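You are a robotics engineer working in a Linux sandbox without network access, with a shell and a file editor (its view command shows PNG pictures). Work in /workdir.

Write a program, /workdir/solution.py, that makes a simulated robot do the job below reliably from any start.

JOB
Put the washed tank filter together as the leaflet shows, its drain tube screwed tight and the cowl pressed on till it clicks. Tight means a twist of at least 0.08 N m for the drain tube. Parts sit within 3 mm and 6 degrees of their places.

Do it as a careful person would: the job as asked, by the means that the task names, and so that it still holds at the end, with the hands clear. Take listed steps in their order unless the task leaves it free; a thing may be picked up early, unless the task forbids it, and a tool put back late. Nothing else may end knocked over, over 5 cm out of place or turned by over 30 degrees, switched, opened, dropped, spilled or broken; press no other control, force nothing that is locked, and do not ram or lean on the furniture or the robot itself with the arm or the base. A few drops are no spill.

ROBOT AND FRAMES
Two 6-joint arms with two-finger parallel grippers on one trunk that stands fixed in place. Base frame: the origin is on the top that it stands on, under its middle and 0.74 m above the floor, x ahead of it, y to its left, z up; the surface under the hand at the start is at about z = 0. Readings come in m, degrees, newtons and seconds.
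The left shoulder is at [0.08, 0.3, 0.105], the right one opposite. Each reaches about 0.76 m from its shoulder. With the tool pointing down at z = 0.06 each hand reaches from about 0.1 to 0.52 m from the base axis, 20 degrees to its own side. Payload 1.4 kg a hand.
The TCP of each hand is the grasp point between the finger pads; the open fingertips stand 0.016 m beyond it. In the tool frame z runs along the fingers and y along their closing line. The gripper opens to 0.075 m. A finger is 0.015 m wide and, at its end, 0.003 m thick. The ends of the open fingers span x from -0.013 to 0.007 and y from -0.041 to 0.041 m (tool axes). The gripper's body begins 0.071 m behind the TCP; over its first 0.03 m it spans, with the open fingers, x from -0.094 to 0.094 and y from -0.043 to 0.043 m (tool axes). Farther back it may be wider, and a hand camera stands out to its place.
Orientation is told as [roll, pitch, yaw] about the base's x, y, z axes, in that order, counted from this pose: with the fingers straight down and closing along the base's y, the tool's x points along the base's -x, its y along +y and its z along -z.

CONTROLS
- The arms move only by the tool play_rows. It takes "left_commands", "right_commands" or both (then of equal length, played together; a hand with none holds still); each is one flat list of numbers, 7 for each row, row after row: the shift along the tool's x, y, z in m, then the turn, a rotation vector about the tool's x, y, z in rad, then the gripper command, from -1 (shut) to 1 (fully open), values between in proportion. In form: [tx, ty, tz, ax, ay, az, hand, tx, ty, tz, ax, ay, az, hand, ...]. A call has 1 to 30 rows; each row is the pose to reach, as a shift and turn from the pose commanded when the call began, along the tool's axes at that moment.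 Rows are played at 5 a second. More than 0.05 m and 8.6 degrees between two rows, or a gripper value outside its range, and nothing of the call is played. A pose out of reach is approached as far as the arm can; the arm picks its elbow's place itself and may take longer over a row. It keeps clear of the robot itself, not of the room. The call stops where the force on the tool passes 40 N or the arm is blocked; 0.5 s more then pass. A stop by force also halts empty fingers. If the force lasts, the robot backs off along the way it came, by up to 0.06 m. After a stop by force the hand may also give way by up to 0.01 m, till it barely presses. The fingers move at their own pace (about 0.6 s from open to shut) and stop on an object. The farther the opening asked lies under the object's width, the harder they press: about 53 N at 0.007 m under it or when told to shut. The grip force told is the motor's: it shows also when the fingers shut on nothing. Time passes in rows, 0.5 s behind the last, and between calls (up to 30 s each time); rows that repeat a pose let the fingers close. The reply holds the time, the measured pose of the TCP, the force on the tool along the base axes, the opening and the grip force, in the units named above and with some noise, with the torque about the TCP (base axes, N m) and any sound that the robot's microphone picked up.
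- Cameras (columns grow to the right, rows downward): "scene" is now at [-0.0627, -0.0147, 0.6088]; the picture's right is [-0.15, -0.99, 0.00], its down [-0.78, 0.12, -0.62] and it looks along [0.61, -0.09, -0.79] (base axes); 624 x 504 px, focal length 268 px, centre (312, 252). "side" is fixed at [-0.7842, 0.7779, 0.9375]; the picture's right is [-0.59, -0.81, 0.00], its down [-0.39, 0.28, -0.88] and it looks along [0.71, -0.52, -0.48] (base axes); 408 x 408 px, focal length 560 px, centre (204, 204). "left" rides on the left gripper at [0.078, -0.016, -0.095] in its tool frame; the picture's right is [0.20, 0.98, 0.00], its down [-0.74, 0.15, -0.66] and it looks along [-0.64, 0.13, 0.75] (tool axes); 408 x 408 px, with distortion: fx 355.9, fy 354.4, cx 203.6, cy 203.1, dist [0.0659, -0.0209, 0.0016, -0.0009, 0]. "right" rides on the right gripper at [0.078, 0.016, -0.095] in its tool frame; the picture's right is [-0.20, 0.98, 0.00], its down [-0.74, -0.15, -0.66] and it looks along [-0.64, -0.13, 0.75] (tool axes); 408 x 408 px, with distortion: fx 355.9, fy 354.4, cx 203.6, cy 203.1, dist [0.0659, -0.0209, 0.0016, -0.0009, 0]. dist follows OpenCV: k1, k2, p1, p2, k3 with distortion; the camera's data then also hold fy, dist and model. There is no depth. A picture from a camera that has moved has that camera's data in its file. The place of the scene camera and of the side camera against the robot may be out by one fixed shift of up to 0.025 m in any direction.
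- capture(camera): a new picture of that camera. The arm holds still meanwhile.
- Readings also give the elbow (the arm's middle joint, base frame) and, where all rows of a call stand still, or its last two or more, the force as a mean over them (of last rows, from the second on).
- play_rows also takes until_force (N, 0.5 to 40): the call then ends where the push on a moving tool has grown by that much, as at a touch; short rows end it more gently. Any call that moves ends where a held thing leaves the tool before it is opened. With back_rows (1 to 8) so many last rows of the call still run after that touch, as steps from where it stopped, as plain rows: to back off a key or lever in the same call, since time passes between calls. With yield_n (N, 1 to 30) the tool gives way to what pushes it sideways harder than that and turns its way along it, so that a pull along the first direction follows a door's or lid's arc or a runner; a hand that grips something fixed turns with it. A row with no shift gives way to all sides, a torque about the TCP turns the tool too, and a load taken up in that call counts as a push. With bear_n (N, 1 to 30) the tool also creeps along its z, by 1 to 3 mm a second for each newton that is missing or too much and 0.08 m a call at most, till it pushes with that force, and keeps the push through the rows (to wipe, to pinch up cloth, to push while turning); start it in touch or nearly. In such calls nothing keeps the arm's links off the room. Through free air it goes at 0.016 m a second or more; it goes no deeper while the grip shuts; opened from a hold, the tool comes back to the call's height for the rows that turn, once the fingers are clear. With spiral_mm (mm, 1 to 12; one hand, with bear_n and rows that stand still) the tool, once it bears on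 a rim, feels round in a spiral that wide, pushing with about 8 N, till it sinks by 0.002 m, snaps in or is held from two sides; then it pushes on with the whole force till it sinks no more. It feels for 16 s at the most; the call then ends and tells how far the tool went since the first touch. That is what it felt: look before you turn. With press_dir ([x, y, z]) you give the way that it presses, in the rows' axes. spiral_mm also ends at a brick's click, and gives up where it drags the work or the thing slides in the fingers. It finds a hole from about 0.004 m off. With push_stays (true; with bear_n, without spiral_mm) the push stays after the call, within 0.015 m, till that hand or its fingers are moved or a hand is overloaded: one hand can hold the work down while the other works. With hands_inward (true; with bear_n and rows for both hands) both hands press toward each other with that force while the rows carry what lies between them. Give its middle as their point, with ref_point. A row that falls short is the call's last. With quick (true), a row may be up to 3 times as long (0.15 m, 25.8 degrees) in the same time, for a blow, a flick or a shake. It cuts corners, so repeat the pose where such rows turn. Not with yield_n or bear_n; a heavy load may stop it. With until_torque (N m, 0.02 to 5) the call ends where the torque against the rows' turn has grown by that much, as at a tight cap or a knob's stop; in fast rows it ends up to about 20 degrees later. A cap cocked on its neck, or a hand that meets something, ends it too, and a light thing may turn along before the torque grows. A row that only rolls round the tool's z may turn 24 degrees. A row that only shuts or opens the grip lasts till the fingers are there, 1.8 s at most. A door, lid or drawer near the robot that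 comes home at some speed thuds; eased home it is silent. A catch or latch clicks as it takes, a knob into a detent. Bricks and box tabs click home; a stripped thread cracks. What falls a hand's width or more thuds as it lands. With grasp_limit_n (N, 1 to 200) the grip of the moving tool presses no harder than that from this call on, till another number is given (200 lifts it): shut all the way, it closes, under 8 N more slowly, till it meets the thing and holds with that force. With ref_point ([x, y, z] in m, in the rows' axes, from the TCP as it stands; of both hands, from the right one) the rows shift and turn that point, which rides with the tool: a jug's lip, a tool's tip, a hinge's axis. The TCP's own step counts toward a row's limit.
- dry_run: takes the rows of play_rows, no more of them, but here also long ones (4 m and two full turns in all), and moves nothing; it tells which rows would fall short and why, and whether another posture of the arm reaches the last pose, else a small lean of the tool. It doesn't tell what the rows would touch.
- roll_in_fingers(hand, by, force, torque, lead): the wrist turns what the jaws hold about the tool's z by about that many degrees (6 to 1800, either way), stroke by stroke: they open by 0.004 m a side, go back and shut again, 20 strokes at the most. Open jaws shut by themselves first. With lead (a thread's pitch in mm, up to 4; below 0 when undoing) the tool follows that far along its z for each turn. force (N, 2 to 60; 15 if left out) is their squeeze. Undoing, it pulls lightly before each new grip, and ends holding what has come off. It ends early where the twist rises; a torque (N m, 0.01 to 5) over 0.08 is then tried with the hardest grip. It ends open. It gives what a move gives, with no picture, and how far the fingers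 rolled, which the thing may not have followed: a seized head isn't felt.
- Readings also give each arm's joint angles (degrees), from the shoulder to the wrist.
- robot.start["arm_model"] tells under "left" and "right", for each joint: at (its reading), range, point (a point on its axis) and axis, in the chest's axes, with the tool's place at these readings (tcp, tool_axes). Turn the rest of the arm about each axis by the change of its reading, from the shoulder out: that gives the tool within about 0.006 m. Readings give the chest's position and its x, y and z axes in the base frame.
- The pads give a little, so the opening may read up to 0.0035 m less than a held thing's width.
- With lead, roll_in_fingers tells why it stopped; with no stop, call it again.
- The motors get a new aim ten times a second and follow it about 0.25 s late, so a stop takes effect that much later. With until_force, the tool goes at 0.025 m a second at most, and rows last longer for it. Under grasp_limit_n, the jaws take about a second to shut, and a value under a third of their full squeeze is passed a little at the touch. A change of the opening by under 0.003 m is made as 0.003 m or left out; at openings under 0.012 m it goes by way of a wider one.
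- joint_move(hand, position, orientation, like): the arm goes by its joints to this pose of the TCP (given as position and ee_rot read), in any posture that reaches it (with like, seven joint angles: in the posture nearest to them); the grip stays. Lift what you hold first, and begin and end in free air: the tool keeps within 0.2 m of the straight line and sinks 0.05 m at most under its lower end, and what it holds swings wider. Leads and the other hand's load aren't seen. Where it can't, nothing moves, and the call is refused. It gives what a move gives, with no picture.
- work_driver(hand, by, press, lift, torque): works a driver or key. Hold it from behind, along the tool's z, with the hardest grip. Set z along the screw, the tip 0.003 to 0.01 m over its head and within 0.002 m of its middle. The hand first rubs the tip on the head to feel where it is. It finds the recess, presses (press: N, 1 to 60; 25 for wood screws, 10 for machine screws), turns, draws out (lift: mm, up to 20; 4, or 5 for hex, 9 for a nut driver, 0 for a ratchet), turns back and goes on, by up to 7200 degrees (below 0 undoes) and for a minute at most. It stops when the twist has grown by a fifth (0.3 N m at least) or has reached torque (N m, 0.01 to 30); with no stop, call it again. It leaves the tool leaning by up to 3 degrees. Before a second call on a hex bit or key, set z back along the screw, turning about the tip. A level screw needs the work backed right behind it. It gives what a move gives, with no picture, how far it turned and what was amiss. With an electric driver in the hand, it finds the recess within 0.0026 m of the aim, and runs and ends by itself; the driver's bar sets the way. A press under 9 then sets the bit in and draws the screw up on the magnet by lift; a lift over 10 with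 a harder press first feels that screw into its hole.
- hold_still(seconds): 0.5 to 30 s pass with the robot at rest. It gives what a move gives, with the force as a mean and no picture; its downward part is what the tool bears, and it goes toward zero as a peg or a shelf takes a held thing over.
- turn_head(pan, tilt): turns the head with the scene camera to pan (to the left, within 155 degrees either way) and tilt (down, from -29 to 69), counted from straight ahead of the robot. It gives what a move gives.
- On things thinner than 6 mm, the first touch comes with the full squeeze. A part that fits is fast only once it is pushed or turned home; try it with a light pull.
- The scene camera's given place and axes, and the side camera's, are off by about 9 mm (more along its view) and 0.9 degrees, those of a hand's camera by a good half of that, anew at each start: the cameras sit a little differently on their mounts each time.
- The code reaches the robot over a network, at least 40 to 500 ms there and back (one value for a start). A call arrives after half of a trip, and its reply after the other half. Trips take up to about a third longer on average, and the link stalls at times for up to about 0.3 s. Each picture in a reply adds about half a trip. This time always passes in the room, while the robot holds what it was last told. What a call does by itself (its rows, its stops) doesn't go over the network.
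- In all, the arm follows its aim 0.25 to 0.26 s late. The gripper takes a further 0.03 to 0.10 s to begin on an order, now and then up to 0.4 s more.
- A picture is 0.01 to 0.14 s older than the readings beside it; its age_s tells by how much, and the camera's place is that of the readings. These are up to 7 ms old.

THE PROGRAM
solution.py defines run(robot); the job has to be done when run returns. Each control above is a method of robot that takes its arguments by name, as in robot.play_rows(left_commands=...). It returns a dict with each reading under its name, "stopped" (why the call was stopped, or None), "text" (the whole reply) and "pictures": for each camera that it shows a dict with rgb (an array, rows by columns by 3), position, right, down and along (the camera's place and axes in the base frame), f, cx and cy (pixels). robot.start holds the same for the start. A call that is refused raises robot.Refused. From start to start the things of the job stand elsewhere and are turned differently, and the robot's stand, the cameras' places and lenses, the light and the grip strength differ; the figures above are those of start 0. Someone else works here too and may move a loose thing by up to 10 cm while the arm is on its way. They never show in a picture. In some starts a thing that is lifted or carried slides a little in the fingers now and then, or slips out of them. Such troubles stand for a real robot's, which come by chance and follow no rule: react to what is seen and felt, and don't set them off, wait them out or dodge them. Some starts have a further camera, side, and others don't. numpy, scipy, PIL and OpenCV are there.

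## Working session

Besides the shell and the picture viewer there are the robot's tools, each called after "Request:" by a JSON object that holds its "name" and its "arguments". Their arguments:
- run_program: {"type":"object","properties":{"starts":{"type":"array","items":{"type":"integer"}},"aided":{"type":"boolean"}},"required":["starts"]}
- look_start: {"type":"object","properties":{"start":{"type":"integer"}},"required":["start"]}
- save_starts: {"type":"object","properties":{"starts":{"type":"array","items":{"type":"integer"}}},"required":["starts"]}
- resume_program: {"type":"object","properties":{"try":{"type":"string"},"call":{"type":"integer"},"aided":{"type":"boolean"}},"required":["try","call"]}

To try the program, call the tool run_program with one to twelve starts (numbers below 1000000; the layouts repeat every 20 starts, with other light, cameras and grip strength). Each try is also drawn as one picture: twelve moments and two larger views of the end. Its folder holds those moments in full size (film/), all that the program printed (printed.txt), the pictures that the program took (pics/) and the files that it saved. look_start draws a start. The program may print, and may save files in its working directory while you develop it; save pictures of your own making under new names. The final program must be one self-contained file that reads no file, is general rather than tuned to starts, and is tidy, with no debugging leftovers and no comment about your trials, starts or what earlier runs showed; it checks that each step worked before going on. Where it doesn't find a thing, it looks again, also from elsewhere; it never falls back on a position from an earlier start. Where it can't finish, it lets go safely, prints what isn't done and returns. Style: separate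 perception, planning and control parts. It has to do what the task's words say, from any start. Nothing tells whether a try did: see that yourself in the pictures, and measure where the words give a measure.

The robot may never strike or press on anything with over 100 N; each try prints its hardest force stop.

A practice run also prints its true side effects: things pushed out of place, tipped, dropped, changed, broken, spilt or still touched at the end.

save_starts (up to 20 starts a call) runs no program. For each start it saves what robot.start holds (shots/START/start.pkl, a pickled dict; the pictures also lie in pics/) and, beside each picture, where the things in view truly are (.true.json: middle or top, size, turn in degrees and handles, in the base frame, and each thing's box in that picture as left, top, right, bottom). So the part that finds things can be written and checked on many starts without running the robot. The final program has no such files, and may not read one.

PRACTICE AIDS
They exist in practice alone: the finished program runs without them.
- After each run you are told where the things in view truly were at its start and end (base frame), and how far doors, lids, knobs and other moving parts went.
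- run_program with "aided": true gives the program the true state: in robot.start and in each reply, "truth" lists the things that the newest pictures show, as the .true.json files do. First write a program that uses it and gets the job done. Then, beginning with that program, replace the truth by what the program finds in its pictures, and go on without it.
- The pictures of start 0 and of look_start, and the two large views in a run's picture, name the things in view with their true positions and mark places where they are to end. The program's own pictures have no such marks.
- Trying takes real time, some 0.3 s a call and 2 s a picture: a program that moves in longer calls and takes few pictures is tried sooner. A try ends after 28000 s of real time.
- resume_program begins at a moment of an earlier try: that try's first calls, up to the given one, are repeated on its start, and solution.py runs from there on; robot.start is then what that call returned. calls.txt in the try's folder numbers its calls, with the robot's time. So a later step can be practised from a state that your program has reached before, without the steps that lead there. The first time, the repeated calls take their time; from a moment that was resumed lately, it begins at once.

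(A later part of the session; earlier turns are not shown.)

```bash
cd /workdir && sed -n 1,420p src/3_perception.py
```

```text
# ======================================================================================
# Perception: fitting a model to a picture
# ======================================================================================

def ramp(values, low, high):
    return np.clip((values - low) / (high - low), 0, 1)


def sample(image, pixels):
    """Interpolated image values at an array of pixels with two leading axes; zero outside."""
    return cv2.remap(image, np.ascontiguousarray(pixels, np.float32), None, cv2.INTER_LINEAR)


class Picture:
    """One camera picture with its lens, its colour classes and the directions of its edges."""

    def __init__(self, camera, data):
        self.camera = camera
        axes = Rotation.from_matrix(np.column_stack([data["right"], data["down"], data["along"]]))
        self.told = pose(data["position"], axes.as_matrix())
        self.focal = np.array([data["f"], data.get("fy", data["f"])])
        self.centre = np.array([data["cx"], data["cy"]])
        self.lens = list(data.get("dist", [0] * 5))
        self.rgb = cv2.GaussianBlur(self._balanced(np.asarray(data["rgb"], np.float32)), (0, 0), 0.6)
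        self.size = np.array(self.rgb.shape[1::-1])
        self.tints = self._tints()
        self.grain = self._grain()
        self.robot_parts = []

    @staticmethod
    def _balanced(rgb):
        """The picture scaled so that the pale table and paper come out neutral, at 1."""
        pixels = rgb[::4, ::4].reshape(-1, 3)
        pale = pixels[pixels.min(1) >= np.percentile(pixels.min(1), 85)]
        white = np.median(pale, 0)
        return rgb / np.clip(white, max(0.75 * white.max(), 110), None)

    def _tints(self):
        red, green, blue = np.moveaxis(self.rgb, -1, 0)
        light = self.rgb.max(-1)
        scale = light + 0.08
        chroma = light - self.rgb.min(-1)
        cool = (blue - red) / scale
        dusky = ramp(cool, -0.18, 0.02) * ramp(light, 0.9, 0.7)
        return {RED: ramp((red - green) / (light + 0.02), 0.25, 0.45) * ramp((green - blue) / scale, 0.25, 0.15),
                YELLOW: ramp((np.minimum(red, green) - blue) / scale, 0.18, 0.36),
                BLUE: ramp(cool, 0.3, 0.55),
                BLACK: ramp(light, 0.5, 0.3) * ramp(chroma, 0.22, 0.12),
                GREY: ramp(chroma / scale, 0.55, 0.35) * np.maximum(dusky, ramp(cool, 0.03, 0.08)),
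                STEEL: ramp(cool, -0.4, -0.2)}

    def _grain(self):
        """Per pixel the cosine and sine of twice the edge's normal, shrunk where the edge is weak."""
        shade = np.sqrt(self.rgb + 0.02)
        dx, dy = (cv2.Scharr(shade, cv2.CV_32F, *order) / 32 for order in ((1, 0), (0, 1)))
        xx, yy, xy = (dx * dx).sum(-1), (dy * dy).sum(-1), (dx * dy).sum(-1)
        return np.dstack([xx - yy, 2 * xy]) / (xx + yy + 0.012 ** 2)[..., None]

    def changes_since(self, earlier):
        """A mask of where the picture differs from an earlier one of the same view."""
        contrast = cv2.GaussianBlur(np.abs(self.rgb - earlier.rgb).max(-1), (0, 0), 1.5)
        return self.free() * cv2.dilate((contrast > 0.08).astype(np.float32), np.ones((3, 3)))

    def project(self, points):
        """Pixels of points in the camera's frame; those behind it land far outside."""
        depth = np.maximum(points[..., 2], 1 * MM)
        x, y = points[..., 0] / depth, points[..., 1] / depth
        k1, k2, p1, p2, k3 = self.lens
        square = np.minimum(x * x + y * y, 1.5)
        gain = 1 + square * (k1 + square * (k2 + square * k3))
        bent = [x * gain + p2 * square + np.clip(2 * x * (p1 * y + p2 * x), -0.1, 0.1),
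                y * gain + p1 * square + np.clip(2 * y * (p1 * y + p2 * x), -0.1, 0.1)]
        return np.stack(bent, -1) * self.focal + self.centre

    def draw(self, outline, frames):
        """Pixels of an outline at one or many poses, and its outward normals there."""
        pixels = self.project(apply(frames, outline.points))
        along = unit(self.project(apply(frames, outline.points + 0.1 * MM * outline.along)) - pixels)
        normals = along[..., ::-1] * [1, -1]
        outward = self.project(apply(frames, outline.points + 0.1 * MM * outline.outward)) - pixels
        return pixels, np.where((normals * outward).sum(-1, keepdims=True) < 0, -normals, normals)

    def cover(self, image, points, grow):
        """Blanks the convex hull of points (camera frame) in an image, grown by some pixels."""
        points = points[points[:, 2] > 10 * MM]
        if len(points) > 2:
            hull = cv2.convexHull(np.clip(self.project(points), -5000, 5000).round().astype(np.int32))
            cv2.fillConvexPoly(image, hull, 0)
            cv2.polylines(image, [hull], True, 0, 2 * grow)

    def free(self, depth=np.inf):
        """A mask that leaves out those of the robot's parts that begin nearer than a depth."""
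        mask = np.ones(self.rgb.shape[:2], np.float32)
        for points, grow in self.robot_parts:
            if points[:, 2].min() < depth:
                self.cover(mask, points, grow)
        return mask

    def tint_at(self, outline, pixels, blur=0):
        """For pixels of shape (many, points, 2): how much each has the colour of its outline point."""
        values = np.zeros(pixels.shape[:2], np.float32)
        for tint in set(outline.tint) - {PLAIN}:
            image = cv2.GaussianBlur(self.tints[tint], (0, 0), blur) if blur else self.tints[tint]
            values[:, outline.tint == tint] = sample(image, pixels[:, outline.tint == tint])
        return values

    def agreement(self, pixels, normals, blur=0):
        """How well the picture's edges run across the normals, from -1 to 1."""
        grain = sample(cv2.GaussianBlur(self.grain, (0, 0), blur) if blur else self.grain, pixels)
        x, y = normals[..., 0], normals[..., 1]
        return grain[..., 0] * (x * x - y * y) + grain[..., 1] * 2 * x * y

    def rate(self, outline, frames, blur, free):
        """A rough score for many poses of an outline, forgiving of errors of about blur pixels."""
        pixels, normals = self.draw(outline, frames)
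        probe = normals * (1 + blur)
        inside, outside = (self.tint_at(outline, pixels + side * probe, blur / 2) for side in (-1, 1))
        colour = outline.rim * (inside - 0.7 * outside)
        return (((1 + blur / 2) * self.agreement(pixels, normals, blur) + colour) * sample(free, pixels)).mean(1)

    def edges(self, outline, pixels, normals, reach):
        """The likeliest edge within reach of each pixel: its offset along the normal, and a weight."""
        offsets = np.arange(-reach - 1, reach + 1.1, 0.5)
        line = pixels + offsets[:, None, None] * normals
        beside = normals[:, ::-1] * [1.2, -1.2]
        colours = sum(sample(self.rgb, line + side * beside) for side in (-1, 0, 1)) / 3
        strength = np.linalg.norm(colours[2:] - colours[:-2], axis=-1)
        tints = np.pad(self.tint_at(outline, line), ((2, 2), (0, 0)), "edge")
        fall = np.clip(tints[:-6] - tints[6:], 0, 1) * outline.rim
        before, middle, after = strength[:-2], strength[1:-1], strength[2:]
        offsets = offsets[2:-2, None]
        merit = ((middle >= before) & (middle > after) & (middle > 0.02)) * np.sqrt(middle) * (0.3 + fall[1:-1])
        merit = merit * np.exp(-0.5 * (offsets / (0.6 * reach)) ** 2)
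        best = merit.argmax(0), np.arange(len(pixels))
        exact = offsets + 0.25 * (before - after) / np.minimum(before - 2 * middle + after, -1e-9)
        weight = (merit[best] > 0) * np.minimum(middle[best] / 0.08, 1)
        return np.where(weight > 0, exact[best], 0), weight * np.where(fall[1:-1][best] > 0.3, 1, min(1, 3 / reach) ** 2)


Sighting = namedtuple("Sighting", "frame root pull quality count surprise")


class Matcher:
    """Fits one thing to one picture; all frames are in the camera's frame, others may hide the thing."""

    FEWEST_POINTS = 14
    DRAWS = np.random.default_rng(0).standard_normal((2000, 6)) * 1.4

    def __init__(self, picture, thing, others, free):
        self.picture, self.thing, self.others, self.free = picture, thing, others, free
        self.pixels_apart = 4 if picture.camera in HANDS else 2

    def outline(self, frame, others=()):
        eye = inverse(frame)[:3, 3]
        outline = self.thing.outline(eye, self.pixels_apart * np.linalg.norm(eye) / self.picture.focal[0])
        for other, place in others:
            inside = inverse(place)
            points = apply(inside @ frame, outline.points + 0.1 * MM * outline.outward)
            outline = outline.take(~other.hides(inside[:3, 3], points))
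        return outline

    def in_view(self, outline, frame):
        pixels = self.picture.project(apply(frame, outline.points))
        framed = ((pixels > 4) & (pixels < self.picture.size - 5)).all(1)
        return outline.take(framed & (sample(self.free, pixels[None])[0] > 0.99) if framed.any() else framed)

    def slopes(self, outline, frame, normals):
        """How far each outline point moves along its normal (pixels) as the frame is nudged."""
        points = apply(frame, outline.points)
        moved = self.picture.project(points + 1e-6 * np.eye(3)[:, None]) - self.picture.project(points)
        push = (moved * normals).sum(-1).T / 1e-6
        return np.c_[push, np.cross(points - frame[:3, 3], push)]

    def refine(self, frame, expected, cov, reach):
        """Pulls the outline onto the nearest edges. The seventh unknown is how much silhouettes bloom."""
        prior = np.pad(np.linalg.inv(cov), (0, 1))
        prior[6, 6] = 0.3 ** -2
        reaches = [r for r in (24, 16, 10, 7, 4.5) if r <= reach] + [3, 2.5, 2, 2]
        for count, reach in enumerate(reaches):
            if count % 3 == 0:
                outline = self.in_view(self.outline(frame, self.others), frame)
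                if len(outline.points) < self.FEWEST_POINTS:
                    return None
            pixels, normals = self.picture.draw(outline, frame)
            offsets, weights = self.picture.edges(outline, pixels, normals, reach)
            slopes = np.c_[self.slopes(outline, frame, normals), outline.rim]
            weights = weights / (reach / 4) ** 2 / max(2, len(offsets) / 60)
            drawn_back = prior @ np.r_[difference(expected, frame), 0]
            step = np.zeros(7)
            for width in (reach / 2, reach / 3, reach / 4):
                weighted = slopes.T * weights / (1 + ((offsets - slopes @ step) / width) ** 2) ** 2
                step = np.linalg.solve(weighted @ slopes + prior, weighted @ offsets + drawn_back)
            fitted, frame = frame, nudged(frame, step[:6])
        root, pull = self._evidence(weighted @ slopes + np.diag([0] * 6 + [prior[6, 6]]), weighted @ offsets)
        change = difference(frame, expected)
        return Sighting(frame, root, pull - root @ difference(frame, fitted), self.quality(outline, frame),
                        len(offsets), change @ prior[:6, :6] @ change)

    @staticmethod
    def _evidence(information, gradient):
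        """The fit as six unit-noise equations root @ change = pull, none surer than the models are true."""
        share = information[:6, 6] / information[6, 6]
        gradient = gradient[:6] - share * gradient[6]
        information = information[:6, :6] - np.outer(share, information[6, :6])
        floor = np.r_[0.12 * MM, 0.12 * MM, 0.3 * MM, np.full(3, 0.15 * DEG)]
        values, vectors = np.linalg.eigh(information * np.outer(floor, floor))
        values = np.maximum(values, 1e-9)
        root = (vectors * np.sqrt(values / (1 + values))).T / floor
        return root, vectors.T @ (gradient * floor) / np.sqrt(values * (1 + values))

    def quality(self, outline, frame):
        """Near 1 where the picture has an edge right on all the outline and the right colour inside it."""
        pixels, normals = self.picture.draw(outline, frame[None])
        offsets, weights = self.picture.edges(outline, pixels[0], normals[0], 2)
        hits = np.maximum(self.picture.agreement(pixels, normals)[0], 0) * (weights > 0) / (1 + (offsets / 1.0) ** 4)
        tinted = outline.rim & (outline.tint != PLAIN)
        wrong = 1 - self.picture.tint_at(outline, pixels - 2 * normals)[0, tinted]
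        neighbours = (np.linalg.norm(pixels - pixels[0, :, None], axis=-1) < 0.4 * self.pixels_apart).sum(1) - 1
        edged = np.average(hits, weights=(0.5 + outline.rim) / np.maximum(neighbours, 1))
        return edged * ramp(wrong.sum() / (outline.rim.sum() + 10), 0.9, 0.4)

    def quality_at(self, frame):
        return self.quality(self.in_view(self.outline(frame, self.others), frame), frame)

    def track(self, expected, cov):
        """The best fit near an expected pose, or None where too little of the thing is in view."""
        cov = cov + spread(0.1, 0.05)
        outline = self.outline(expected, self.others)
        shown = self.in_view(outline, expected)
        if len(shown.points) < self.FEWEST_POINTS:
            return None
        slopes = self.slopes(shown, expected, self.picture.draw(shown, expected)[1])
        doubt = np.sqrt(((slopes @ cov) * slopes).sum(1).mean())
        if len(shown.points) < min(10 * doubt, 50):
            return None
        starts, reach = [expected], 3
        if doubt > 1:
            blur = np.clip(doubt / 6, 1, 4)
            draws = self.DRAWS[:int(100 * min(doubt, 20))]
            frames = nudged(expected, draws @ np.linalg.cholesky(cov).T)
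            scores = self.picture.rate(outline.thinned(150), frames, blur, self.free)
            starts, reach = self.leaders(frames, scores * (1 - 0.004 * (draws ** 2).sum(1)), 3), min(2 * doubt, 5 * blur)
        return max(filter(None, (self.refine(start, expected, cov, reach) for start in starts)), key=self.merit, default=None)

    def reach(self, frame, spacing):
        """How many pixels a fit may have to go from a pose on a grid of this spacing."""
        return max(4, 2 * spacing * self.picture.focal[0] / frame[2, 3])

    def search(self, frames, spacing, within):
        """The likeliest few of many poses that lie about spacing apart, by the edges within a mask."""
        pixels = self.picture.project(frames[:, :3, 3])
        frames = frames[((pixels > -20) & (pixels < self.picture.size + 20)).all(1)]
        if not len(frames):
            return []
        eyes = -np.einsum("nji,nj->ni", frames[:, :3, :3], frames[:, :3, 3])
        if isinstance(self.thing, Part):
            spin = about(2, np.arctan2(eyes[:, 1], eyes[:, 0]))
            frames, eyes = frames @ pose(rotation=spin), np.einsum("nji,nj->ni", spin, eyes)
        blur, free = self.reach(np.median(frames, 0), spacing) / 4, self.free * within
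        aspects, scores = np.round(unit(eyes) * 4) @ [1, 10, 100], np.zeros(len(frames))
        for aspect in np.unique(aspects):
            alike = np.flatnonzero(aspects == aspect)
            outline = self.outline(frames[alike[len(alike) // 2]])
            for most, share in ((16, 0.1), (90, 1)):
                for batch in np.array_split(alike, len(alike) // 5000 + 1):
                    scores[batch] = self.picture.rate(outline.thinned(most), frames[batch], blur, free)
                alike = alike[np.argsort(-scores[alike])]
                scores[alike[int(share * len(alike)) + 1:]] = -1
                alike = alike[:int(share * len(alike)) + 1]
        return self.leaders(frames, scores, 5)

    def leaders(self, frames, scores, count):
        """The best scoring poses that differ from each other in the picture."""
        frames, chosen = frames[np.argsort(-scores)[:300]], []
        marks = self.picture.project(apply(frames, [[0, 0, 0], [0, 0, 0.04]]))
        while len(frames) and len(chosen) < count:
            chosen.append(frames[0])
            apart = np.abs(marks - marks[0]).max((1, 2)) > 4
            frames, marks = frames[apart], marks[apart]
        return chosen

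    def shows_enough(self, sighting, stance):
        """Whether a fit rests on so much of the outline that it isn't just some edge, as a flank easily is."""
        share = 0.5 if stance in ("lying", "leaning") else 0.38
        return sighting.count > share * len(self.outline(sighting.frame, self.others).points)

    @staticmethod
    def merit(sighting):
        return sighting.quality * sighting.count ** 0.25 * (1 - 0.004 * sighting.surprise)


# ======================================================================================
# Perception: one estimate of the arms' errors, the cameras' mounts and the things' places
# ======================================================================================

class Filter:
    """An iterated Kalman filter over named blocks. A frame_of maps rows of states to frames."""

    def __init__(self):
        self.mean, self.cov, self.blocks = np.zeros(0), np.zeros((0, 0)), {}

    def put(self, name, mean, cov):
        if name not in self.blocks:
            self.blocks[name] = slice(len(self.mean), len(self.mean) + len(mean))
            self.mean, self.cov = np.pad(self.mean, (0, len(mean))), np.pad(self.cov, (0, len(mean)))
        block = self.blocks[name]
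        self.cov[block, :] = self.cov[:, block] = 0
        self.mean[block], self.cov[block, block] = mean, cov

    def get(self, name, states=None):
        return (self.mean if states is None else states)[..., self.blocks[name]]

    def loosen(self, name, cov):
        self.cov[self.blocks[name], self.blocks[name]] += cov

    def rewrite(self, name, mean, slope):
        """Replaces a block by a function of the state with this value and slope."""
        change = np.eye(len(self.mean))
        change[self.blocks[name]] = slope
        self.mean[self.blocks[name]], self.cov = mean, change @ self.cov @ change.T

    def fade(self, name, keep, sigma):
        block = self.blocks[name]
        self.rewrite(name, keep * self.mean[block], keep[:, None] * np.eye(len(self.mean))[block])
        self.loosen(name, np.diag((1 - keep ** 2) * sigma ** 2))

    def linearise(self, frame_of, mean=None):
        size = len(self.mean)
        frames = frame_of((self.mean if mean is None else mean) + 1e-6 * np.eye(size + 1, size, -1))
        return frames[0], difference(frames[1:], frames[0]).T / 1e-6

    def predict(self, frame_of):
        frame, slope = self.linearise(frame_of)
        return frame, slope @ self.cov @ slope.T

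    def absorb(self, frame_of, sighting):
        mean = self.mean
        for _ in range(3):
            frame, slope = self.linearise(frame_of, mean)
            slope = sighting.root @ slope
            gain = np.linalg.solve(slope @ self.cov @ slope.T + np.eye(6), slope @ self.cov).T
            miss = sighting.pull - sighting.root @ difference(frame, sighting.frame)
            mean = self.mean + gain @ (miss + slope @ (mean - self.mean))
        rest = np.eye(len(mean)) - gain @ slope
        self.mean, self.cov = mean, rest @ self.cov @ rest.T + gain @ gain.T


def read_pose(reply, hand):
    rotation = Rotation.from_euler("xyz", reply[hand + "_ee_rot"], degrees=True).as_matrix()
    return pose(reply[hand + "_position"], rotation @ FINGERS_DOWN)


class World:
    """Where the hands, the cameras and the things truly are, as far as readings and pictures tell.

    Each known thing has a carrier that it moves with: a hand, the sump, or None for the table.
    """

    PLAY = np.array([0.12, 0.1, 0.12, 0.15, 0.15, 0.15]) * DEG
    SAG = np.array([2.7, 3, 4]) * DEG

    def __init__(self, start):
        self.filter = Filter()
        self.arms = {hand: Kinematics(start, hand) for hand in HANDS}
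        self.joints = {hand: self.arms[hand].solve(read_pose(start, hand))[0] for hand in HANDS}
        self.gaps, self.carriers, self.anchors, self.last_seen = {}, {}, {}, {}
        self.filter.put("scene", np.zeros(6), spread(18, 1.0))
        for hand in HANDS:
            self.filter.put((hand, "offset"), np.zeros(6), np.eye(6) * (2.2 * DEG) ** 2)
            self.filter.put((hand, "sag"), self.SAG, np.eye(3) * (3 * DEG) ** 2)
            self.filter.put((hand, "play"), np.zeros(6), np.diag(self.PLAY ** 2))
            self.filter.put((hand, "mount"), np.zeros(6), spread([3, 3, 7], 0.4, CAMERA_MOUNTS[hand][:3, :3]))
        self.read(start)

    def read(self, reply):
        """Takes in the readings; what was known of a joint's play fades as it moves."""
        for hand in HANDS:
            joints = self.arms[hand].solve(read_pose(reply, hand))[0]
            moved = joints - self.joints[hand]
            self.filter.fade((hand, "play"), np.exp(-np.abs(moved) / (4 * DEG)), self.PLAY)
            self.filter.loosen((hand, "offset"), np.eye(6) * np.linalg.norm(moved) * (0.1 * DEG) ** 2)
            self.joints[hand], self.gaps[hand] = joints, reply[hand + "_finger_gap"]

    def joint_error(self, hand, joints, states=None):
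        """True minus read joint angles: fixed offsets, play, and sag for each metre that the hand overhangs a joint."""
        bones = self.arms[hand].skeleton(joints)
        levers = (bones[3, :2] - bones[:3, :2]) @ [np.cos(joints[0]), np.sin(joints[0])] - [0.25, 0.2, 0.02]
        error = self.filter.get((hand, "offset"), states) + self.filter.get((hand, "play"), states)
        error[..., 1:4] += self.filter.get((hand, "sag"), states) * levers
        return error

    def true_joints(self, hand, states=None):
        return self.joints[hand] + self.joint_error(hand, self.joints[hand], states)

    def solve(self, hand, frames):
        """True joint angles for tool poses, and how far (rad) their readings stay from the arm's limits."""
        joints, margin = self.arms[hand].solve(frames)
        readings = joints - self.filter.get((hand, "offset"))
        return joints, np.where(margin > -1, self.arms[hand].margin(readings), -1.0)

    def tool(self, hand, states=None):
        return self.arms[hand].forward(self.true_joints(hand, states))

    def camera(self, picture, states=None):
        if picture.camera not in HANDS:
            return nudged(picture.told, self.filter.get("scene", states))
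        mount = nudged(CAMERA_MOUNTS[picture.camera], self.filter.get((picture.camera, "mount"), states))
        return self.tool(picture.camera, states) @ mount

    def local(self, name, states=None):
        """A thing's frame in that of its carrier."""
        return nudged(self.anchors[name], self.filter.get(name, states))

    def _carrier_frame(self, carrier, states):
        if carrier is None:
            return np.eye(4)
        return self.tool(carrier, states) if carrier in HANDS else self.frame(carrier, states)
```

```bash
cd /workdir && sed -n 420,741p src/3_perception.py
```

```text
    def frame(self, name, states=None):
        return self._carrier_frame(self.carriers[name], states) @ self.local(name, states)

    def middle(self, name):
        return apply(self.frame(name), UP * (PARTS[name].height / 2 if name in PARTS else 20 * MM))

    def knows(self, name):
        return name in self.carriers

    def holder(self, name):
        return self.carriers[name] if self.carriers.get(name) in HANDS else None

    def carried(self, carrier):
        return [name for name in self.carriers if self.carriers[name] == carrier]

    def stack(self):
        return ["sump", *self.carried("sump")]

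    def topmost(self):
        return max(self.carried("sump"), key=lambda name: self.middle(name)[2], default=None)

    def place(self, name, frame, cov, carrier=None):
        self.anchors[name], self.carriers[name] = inverse(self._carrier_frame(carrier, None)) @ frame, carrier
        self.filter.put(name, np.zeros(6), cov)

    def forget(self, name):
        if self.knows(name):
            self.last_seen[name] = self.middle(name)
            del self.carriers[name]

    def hand_over(self, name, carrier):
        def frame_of(states):
            return inverse(self._carrier_frame(carrier, states)) @ self.frame(name, states)

        self.anchors[name], slope = self.filter.linearise(frame_of)
        self.filter.rewrite(name, np.zeros(6), slope)
        self.carriers[name] = carrier

    def displace(self, name, shift):
        """Takes a thing to have slid on its carrier by a shift along the base's axes."""
        self.anchors[name] = shifted(self.anchors[name], shift @ self._carrier_frame(self.carriers[name], None)[:3, :3])

    def loosen(self, name, shift, swing):
        """Allows for a thing having moved by some mm and degrees along its carrier's axes, a held one about the pads."""
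        lever = np.eye(6)
        if self.holder(name):
            lever[:3, 3:] = np.cross(np.eye(3), self.local(name)[:3, 3] - [0, 0, 10 * MM]).T
        self.filter.loosen(name, lever @ spread(shift, swing) @ lever.T)

    def jolt(self, name, slide, tip=0):
        """Allows for a thing having slid by some mm where it is; in the fingers it may also have tipped by some degrees."""
        if self.holder(name):
            self.loosen(name, [slide, 0.2 + slide / 8, slide], [0.4 + tip / 6, tip, 0.4 + tip / 6])
        elif self.carriers[name] and name != self.topmost():
            self.loosen(name, [1.5, 1.5, 1.2], 1.5)
        else:
            self.filter.loosen(name, resting_doubt(name, self.frame(name), slide, self.carriers[name] and "stacked"))

    def jolt_under_stack(self):
        """Allows for the sump lying a little beside the parts that are stacked on it."""
        riders = self.carried("sump")
        for rider in riders:
            self.hand_over(rider, None)
        self.loosen("sump", [2, 2, 0], [0, 0, 2])
        for rider in riders:
            self.hand_over(rider, "sump")

    def shake(self, hand, times=1):
        """Allows for the play in an arm's joints having been taken up by a contact."""
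        self.filter.loosen((hand, "play"), np.diag((times * self.PLAY) ** 2))

    def support(self, points):
        """The height of the table, the board or the sump's plate under points."""
        heights = np.zeros(points.shape[:-1])
        for name in filter(self.knows, SLABS):
            heights[np.abs(apply(inverse(self.frame(name)), points)[..., :2]).max(-1) < SLABS[name].half] = SLABS[name].top
        return heights


ON_THE_STACK = ("stacked", "perched")


def stances_for(name):
    """The ways in which a thing may have come to rest."""
    if name not in PARTS:
        return ["upright"]
    return ["upright", "lying", "leaning", *ON_THE_STACK] + ["inverted"] * (name not in ("seal", "tube"))


def stance_of(frame):
    return "upright" if frame[2, 2] > 0.7 else "inverted" if frame[2, 2] < -0.45 else "lying"


def resting_bodies(name, stance):
    """The frames that a part has in a stance, resting with its middle over the origin."""
    part = PARTS[name]
    leaning = np.array([70, 78, 100, 108] if name == "tube" else range(10, 90 if name == "seal" else 170, 22)) * DEG
    leans = {"upright": [0], "inverted": [np.pi], "lying": [np.pi / 2 - part.lying_slope], "leaning": leaning}[stance]
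    return np.array([pose([-tipped[0, 2] * part.height / 2, 0, -(part.skin @ tipped[2]).min()], tipped)
                     for tipped in about(1, leans)])


def table_grid(world, middle, span, spacing):
    """Spots in a square of the table, as far as it lies before the leaflet and is not taken up by the robot's feet."""
    axes = [np.arange(at - span, at + span, spacing) for at in middle[:2]]
    spots = np.stack(np.meshgrid(*axes, [0.0]), -1).reshape(-1, 3)
    feet = [np.hypot(*(spots - foot)[:, :2].T) for foot in (HEAD_POST[0], *(arm.base for arm in world.arms.values()))]
    back = max((world.frame(name)[0, 3] + 0.145 for name in SLABS if world.knows(name)), default=np.inf)
    return spots[(np.abs(spots - TABLE_MIDDLE) <= TABLE_SPAN).all(1) & (np.min(feet, 0) > 0.09) & (spots[:, 0] < back)]


def resting_poses(world, name, stance, spots, spacing):
    """The poses in which a thing may rest on some spots.

    It is 'upright', 'lying' or 'inverted' on the table or 'leaning' on an edge there, or else 'stacked' on the sump's
    axis or 'perched' on the stack's rim.
    """
    if name not in PARTS:
        return pose(spots[:, None], about(2, np.arange(-45, 45, 5) * DEG)).reshape(-1, 4, 4)
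    size = max(PARTS[name].height, PARTS[name].radius)
    headings = [0.0] if stance in ("upright", "inverted") else np.arange(0, 2 * np.pi, 2.5 * spacing / size)
    if stance in ON_THE_STACK:
        (low, high, lean), axis = STACK_RESTS[name], world.frame("sump")[:3, 3]
        spots = spots[np.linalg.norm(spots - axis, axis=1) < 25 * MM] + high * MM * UP
        if stance == "stacked" and len(spots):
            return pose(axis + np.outer(np.arange(low, high, 2) * MM, UP))
        bodies = pose(rotation=about(1, np.arange(3, lean, 8) * DEG))
    else:
        spots, bodies = spots + np.outer(world.support(spots), UP), resting_bodies(name, stance)
    return (pose(spots[:, None, None], about(2, headings)[:, None]) @ bodies).reshape(-1, 4, 4)


def resting_doubt(name, frame, sideways, stance=None):
    """How well a resting thing's pose is known when its place is known to some mm. A perched or leaning one may lean any way."""
    if name not in PARTS:
        return spread([sideways, sideways, 0.2], [0.1, 0.1, 4])
    if stance == "stacked":
        return spread([1.5, 1.5, 3], 1.5)
    if stance in ("perched", "leaning"):
        return spread([sideways, sideways, 5], 8)
    if stance_of(frame) == "lying":
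        return spread([sideways, sideways, 3], [2.5, 2.5, 6])
    lean = 1.5 if name == "tube" and frame[2, 3] > 12 * MM else 0.4
    return spread([sideways, sideways, 0.3], [lean, lean, 0.1])


class Eyes:
    """Reads pictures into the world's estimate. A fit's quality tells whether a thing is there."""

    NO_TRACE, GONE, GOOD, FAIR, CLEAR, SURE = 0.15, 0.25, 0.4, 0.5, 0.6, 0.8
    SLIDES = (0, -12, 12, 24, 36)

    def __init__(self, world):
        self.world = world

    def open(self, camera, data):
        """A picture in which what the robot itself covers is marked."""
        picture, world = Picture(camera, data), self.world
        to_camera = inverse(world.camera(picture))
        for hand in HANDS:
            fingers, body = gripper_blocks(hand, world.gaps[hand])
            for block in (*fingers, *body[:1 if hand == camera else None]):
                picture.robot_parts.append((apply(to_camera @ world.tool(hand), block), 3))
            middles, radii = arm_balls(world.arms[hand], world.true_joints(hand))
            ring = about(2, np.arange(8) * 45 * DEG)[:, :, 0]
            balls = apply(to_camera, middles)[:, None] + 0.8 * radii[:, None, None] * ring
            for pair in zip(balls, balls[1:]) if hand != camera else ():
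                picture.robot_parts.append((np.concatenate(pair), 1))
        return picture

    def calibrate(self, hand, data):
        """Learns from the open fingers' silhouette where the camera sits on its hand."""
        picture, world = Picture(hand, data), self.world
        free = picture.free()
        free[int(0.85 * picture.size[1]):] = 0

        def frame_of(states):
            return inverse(world.camera(picture, states)) @ world.tool(hand, states)

        matcher = Matcher(picture, Thing(Fingers(world.gaps[hand])), [], free)
        self._accept(frame_of, matcher.track(*world.filter.predict(frame_of)))

    def _accept(self, frame_of, sighting):
        good = sighting is not None and sighting.quality > self.GOOD and sighting.surprise < 60
        if good:
            self.world.filter.absorb(frame_of, sighting)
        return good

    def _matcher(self, picture, name, free, riders=()):
        """A matcher for a thing, taken as one with the parts named as its riders."""
        world, to_camera = self.world, inverse(self.world.camera(picture))
        others = [(THINGS[other], to_camera @ world.frame(other)) for other in world.carriers.keys() - {name, *riders}]
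        shapes = [PARTS[rider].shapes[0].moved_to(world.local(rider)[:3, 3]) for rider in riders]
        return Matcher(picture, Thing(*THINGS[name].shapes, *shapes) if riders else THINGS[name], others, free)

    def _tracker(self, picture, name):
        """A matcher for a thing that is about where it is expected, so that the robot doesn't hide it from behind."""
        depths = apply(self._frame_of(picture, name)(None), PARTS[name].skin)[:, 2] if name in PARTS else np.inf
        return self._matcher(picture, name, picture.free(np.max(depths) + 30 * MM))

    def _frame_of(self, picture, name):
        return lambda states: inverse(self.world.camera(picture, states)) @ self.world.frame(name, states)

    def follow(self, picture):
        """Tracks all things and gives their qualities; those that the picture can't judge are left out."""
        def plainness(name):
            matcher, frame = self._tracker(picture, name), self._frame_of(picture, name)(None)
            shown = matcher.in_view(matcher.outline(frame, matcher.others), frame)
            return len(shown.points) + 3 * np.isin(shown.tint, (RED, YELLOW, BLUE)).sum()

        names = [name for name in self.world.carriers if picture.camera in HANDS or not self.world.holder(name)]
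        qualities = {}
        for name in sorted(names, key=plainness, reverse=True):
            seen = {other for other, quality in qualities.items() if quality > self.GOOD and not self.world.holder(other)}
            quality = self._track(picture, name, seen)
            if quality is not None:
                qualities[name] = quality
        return qualities

    def _track(self, picture, name, seen):
        """Fits the thing where expected, and also as if it or the arm had been jolted, given what is seen already."""
        world, frame_of = self.world, self._frame_of(picture, name)
        matcher, held = self._tracker(picture, name), world.holder(name)
        sighting = matcher.track(*world.filter.predict(frame_of))
        (quality, count), calm = (sighting.quality, sighting.count) if sighting else (0, 0), world.filter.cov.copy()
        base = "sump" if name in world.stack() else name
        pinned = base == "sump" and seen.intersection(world.stack())
        glimpsed_under_stack = name == "sump" and pinned and count < 100
        if quality < self.SURE and not glimpsed_under_stack:
            if name != "sump":
                world.jolt(name, 5, 8)
            if base == "sump" and quality < self.GOOD and not pinned:
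                world.jolt("sump", 5)
            elif name == "sump" and quality < self.GOOD:
                world.jolt_under_stack()
            if picture.camera in HANDS and not seen and not held:
                world.shake(picture.camera, 4)
            slid, wider = self._track_wider(matcher, frame_of, self.SLIDES if held and quality < self.FAIR else [0])
            if wider and wider.quality > max(self.GOOD, quality + (0.2 if name == "sump" else 0.1)):
                sighting, quality = wider, wider.quality
                world.displace(name, -slid * MM * UP)
                if wider.surprise > 12 and not (pinned or held):
                    world.jolt(base, 50)
            else:
                world.filter.cov = calm
        if self._accept(frame_of, sighting):
            return sighting.quality
        return min(quality, self.GOOD) if count > 50 and not glimpsed_under_stack else None

    def _track_wider(self, matcher, frame_of, slides):
        """Which of some downward slides (mm) of a thing fits best, and that fit."""
        expected, cov = self.world.filter.predict(frame_of)
        down = -UP @ self.world.camera(matcher.picture)[:3, :3]
        fits = [(slid, matcher.track(shifted(expected, slid * MM * down), cov)) for slid in slides]
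        fits = [(slid, fit) for slid, fit in fits if fit and fit.count > 40]
        return max(fits, key=lambda pair: Matcher.merit(pair[1]), default=(0, None))

    def _unexplained(self, picture, name, stance):
        """A mask that leaves out the other things, as far as they might pass for a thing in this stance."""
        world, free = self.world, picture.free()
        blanks = [(other, PARTS[other].skin) for other in world.carried(None) if other in PARTS]
        if world.knows("sump") and name in PARTS and stance not in ON_THE_STACK:
            blanks += [("sump", WALL.skin()), *((other, PARTS[other].skin) for other in world.carried("sump"))]
        if name in PARTS:
            blanks += [(other, strip) for other in SLABS if world.knows(other) for strip in SLABS[other].borders()]
        for other, points in blanks:
            if other != name:
                grow = 2 if picture.camera in HANDS else 1
                picture.cover(free, apply(inverse(world.camera(picture)) @ world.frame(other), points), grow)
        return free

    def _spots(self, picture, middle, span, spacing, within):
        """Spots in a square of the table from which a thing might reach into a mask of the picture."""
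        spots = table_grid(self.world, middle, span, spacing)
        pixels = picture.project(apply(inverse(self.world.camera(picture)), spots + 20 * MM * UP))
        framed = ((pixels > -picture.size / 4) & (pixels < 1.25 * picture.size)).all(1)
        columns, rows = np.clip(pixels, 0, picture.size - 1).astype(int).T
        return spots[framed & (cv2.dilate(within, np.ones((5, 5)))[rows, columns] > 0)]

    def _odds(self, name, frame, stance):
        """How likely a thing is to rest at a frame: less so if it leans or is sunk, much less where another part is."""
        if name not in PARTS:
            return 1
        world, skin = self.world, apply(frame, PARTS[name].skin)
        for other in (PARTS.keys() - {name}).intersection(world.carried(None)):
            if PARTS[name].distance(apply(inverse(frame) @ world.frame(other), PARTS[other].skin)).min() < -5 * MM:
                return 0.6
        sunk = (skin[:, 2] - world.support(skin)).min() < -5 * MM
        return 0.85 if sunk or stance in ("perched", "leaning") else 1

    def find(self, picture, name, stances, middle, span, least=GOOD, since=None, ruled_out=()):
        """Searches a square of the table for a thing, whatever was believed of it before. Gives the quality, or 0.

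        A fit is judged both with and without the other things blanked out. Given an earlier picture of the same
        view, only what has changed since then is searched.
        """
        world = self.world
        camera, doubt = world.filter.predict(lambda states: world.camera(picture, states))
        to_camera, spacing = inverse(camera), 4 * MM if name in PARTS else 6 * MM
        swing, vague = np.kron(np.eye(2), to_camera[:3, :3]), spread(1, 0.3) if world.knows("board") else doubt
        within = picture.changes_since(since) if since else np.ones(picture.size[::-1], np.float32)
        spots = self._spots(picture, middle, span, spacing, within)
        for spot in ruled_out:
            spots = spots[np.hypot(*(spots - spot)[:, :2].T) > 40 * MM]
        fits, unblanked = [], self._matcher(picture, name, picture.free(), world.carried(name))
        for stance in stances:
            matcher = self._matcher(picture, name, self._unexplained(picture, name, stance), world.carried(name))
            for patch in [spots] if stance in ON_THE_STACK else np.array_split(spots, len(spots) // 3000 + 1):
                for start in matcher.search(to_camera @ resting_poses(world, name, stance, patch, spacing), spacing, within):
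                    cov = resting_doubt(name, camera @ start, 6, stance) + vague
                    sighting = matcher.refine(start, start, swing @ cov @ swing.T, matcher.reach(start, spacing))
                    if sighting and matcher.shows_enough(sighting, stance):
                        sighting = sighting._replace(quality=(sighting.quality + unblanked.quality_at(sighting.frame)) / 2)
                        merit = self._odds(name, camera @ sighting.frame, stance) * Matcher.merit(sighting)
                        fits += [(merit, sighting, camera @ start, stance)] * bool(sighting.quality > least)
        if not fits:
            return 0
        _, sighting, rest, stance = max(fits, key=lambda fit: fit[0])
        world.place(name, rest, resting_doubt(name, rest, 40, stance), "sump" if stance == "stacked" else None)
        world.filter.absorb(self._frame_of(picture, name), sighting)
        return sighting.quality
```

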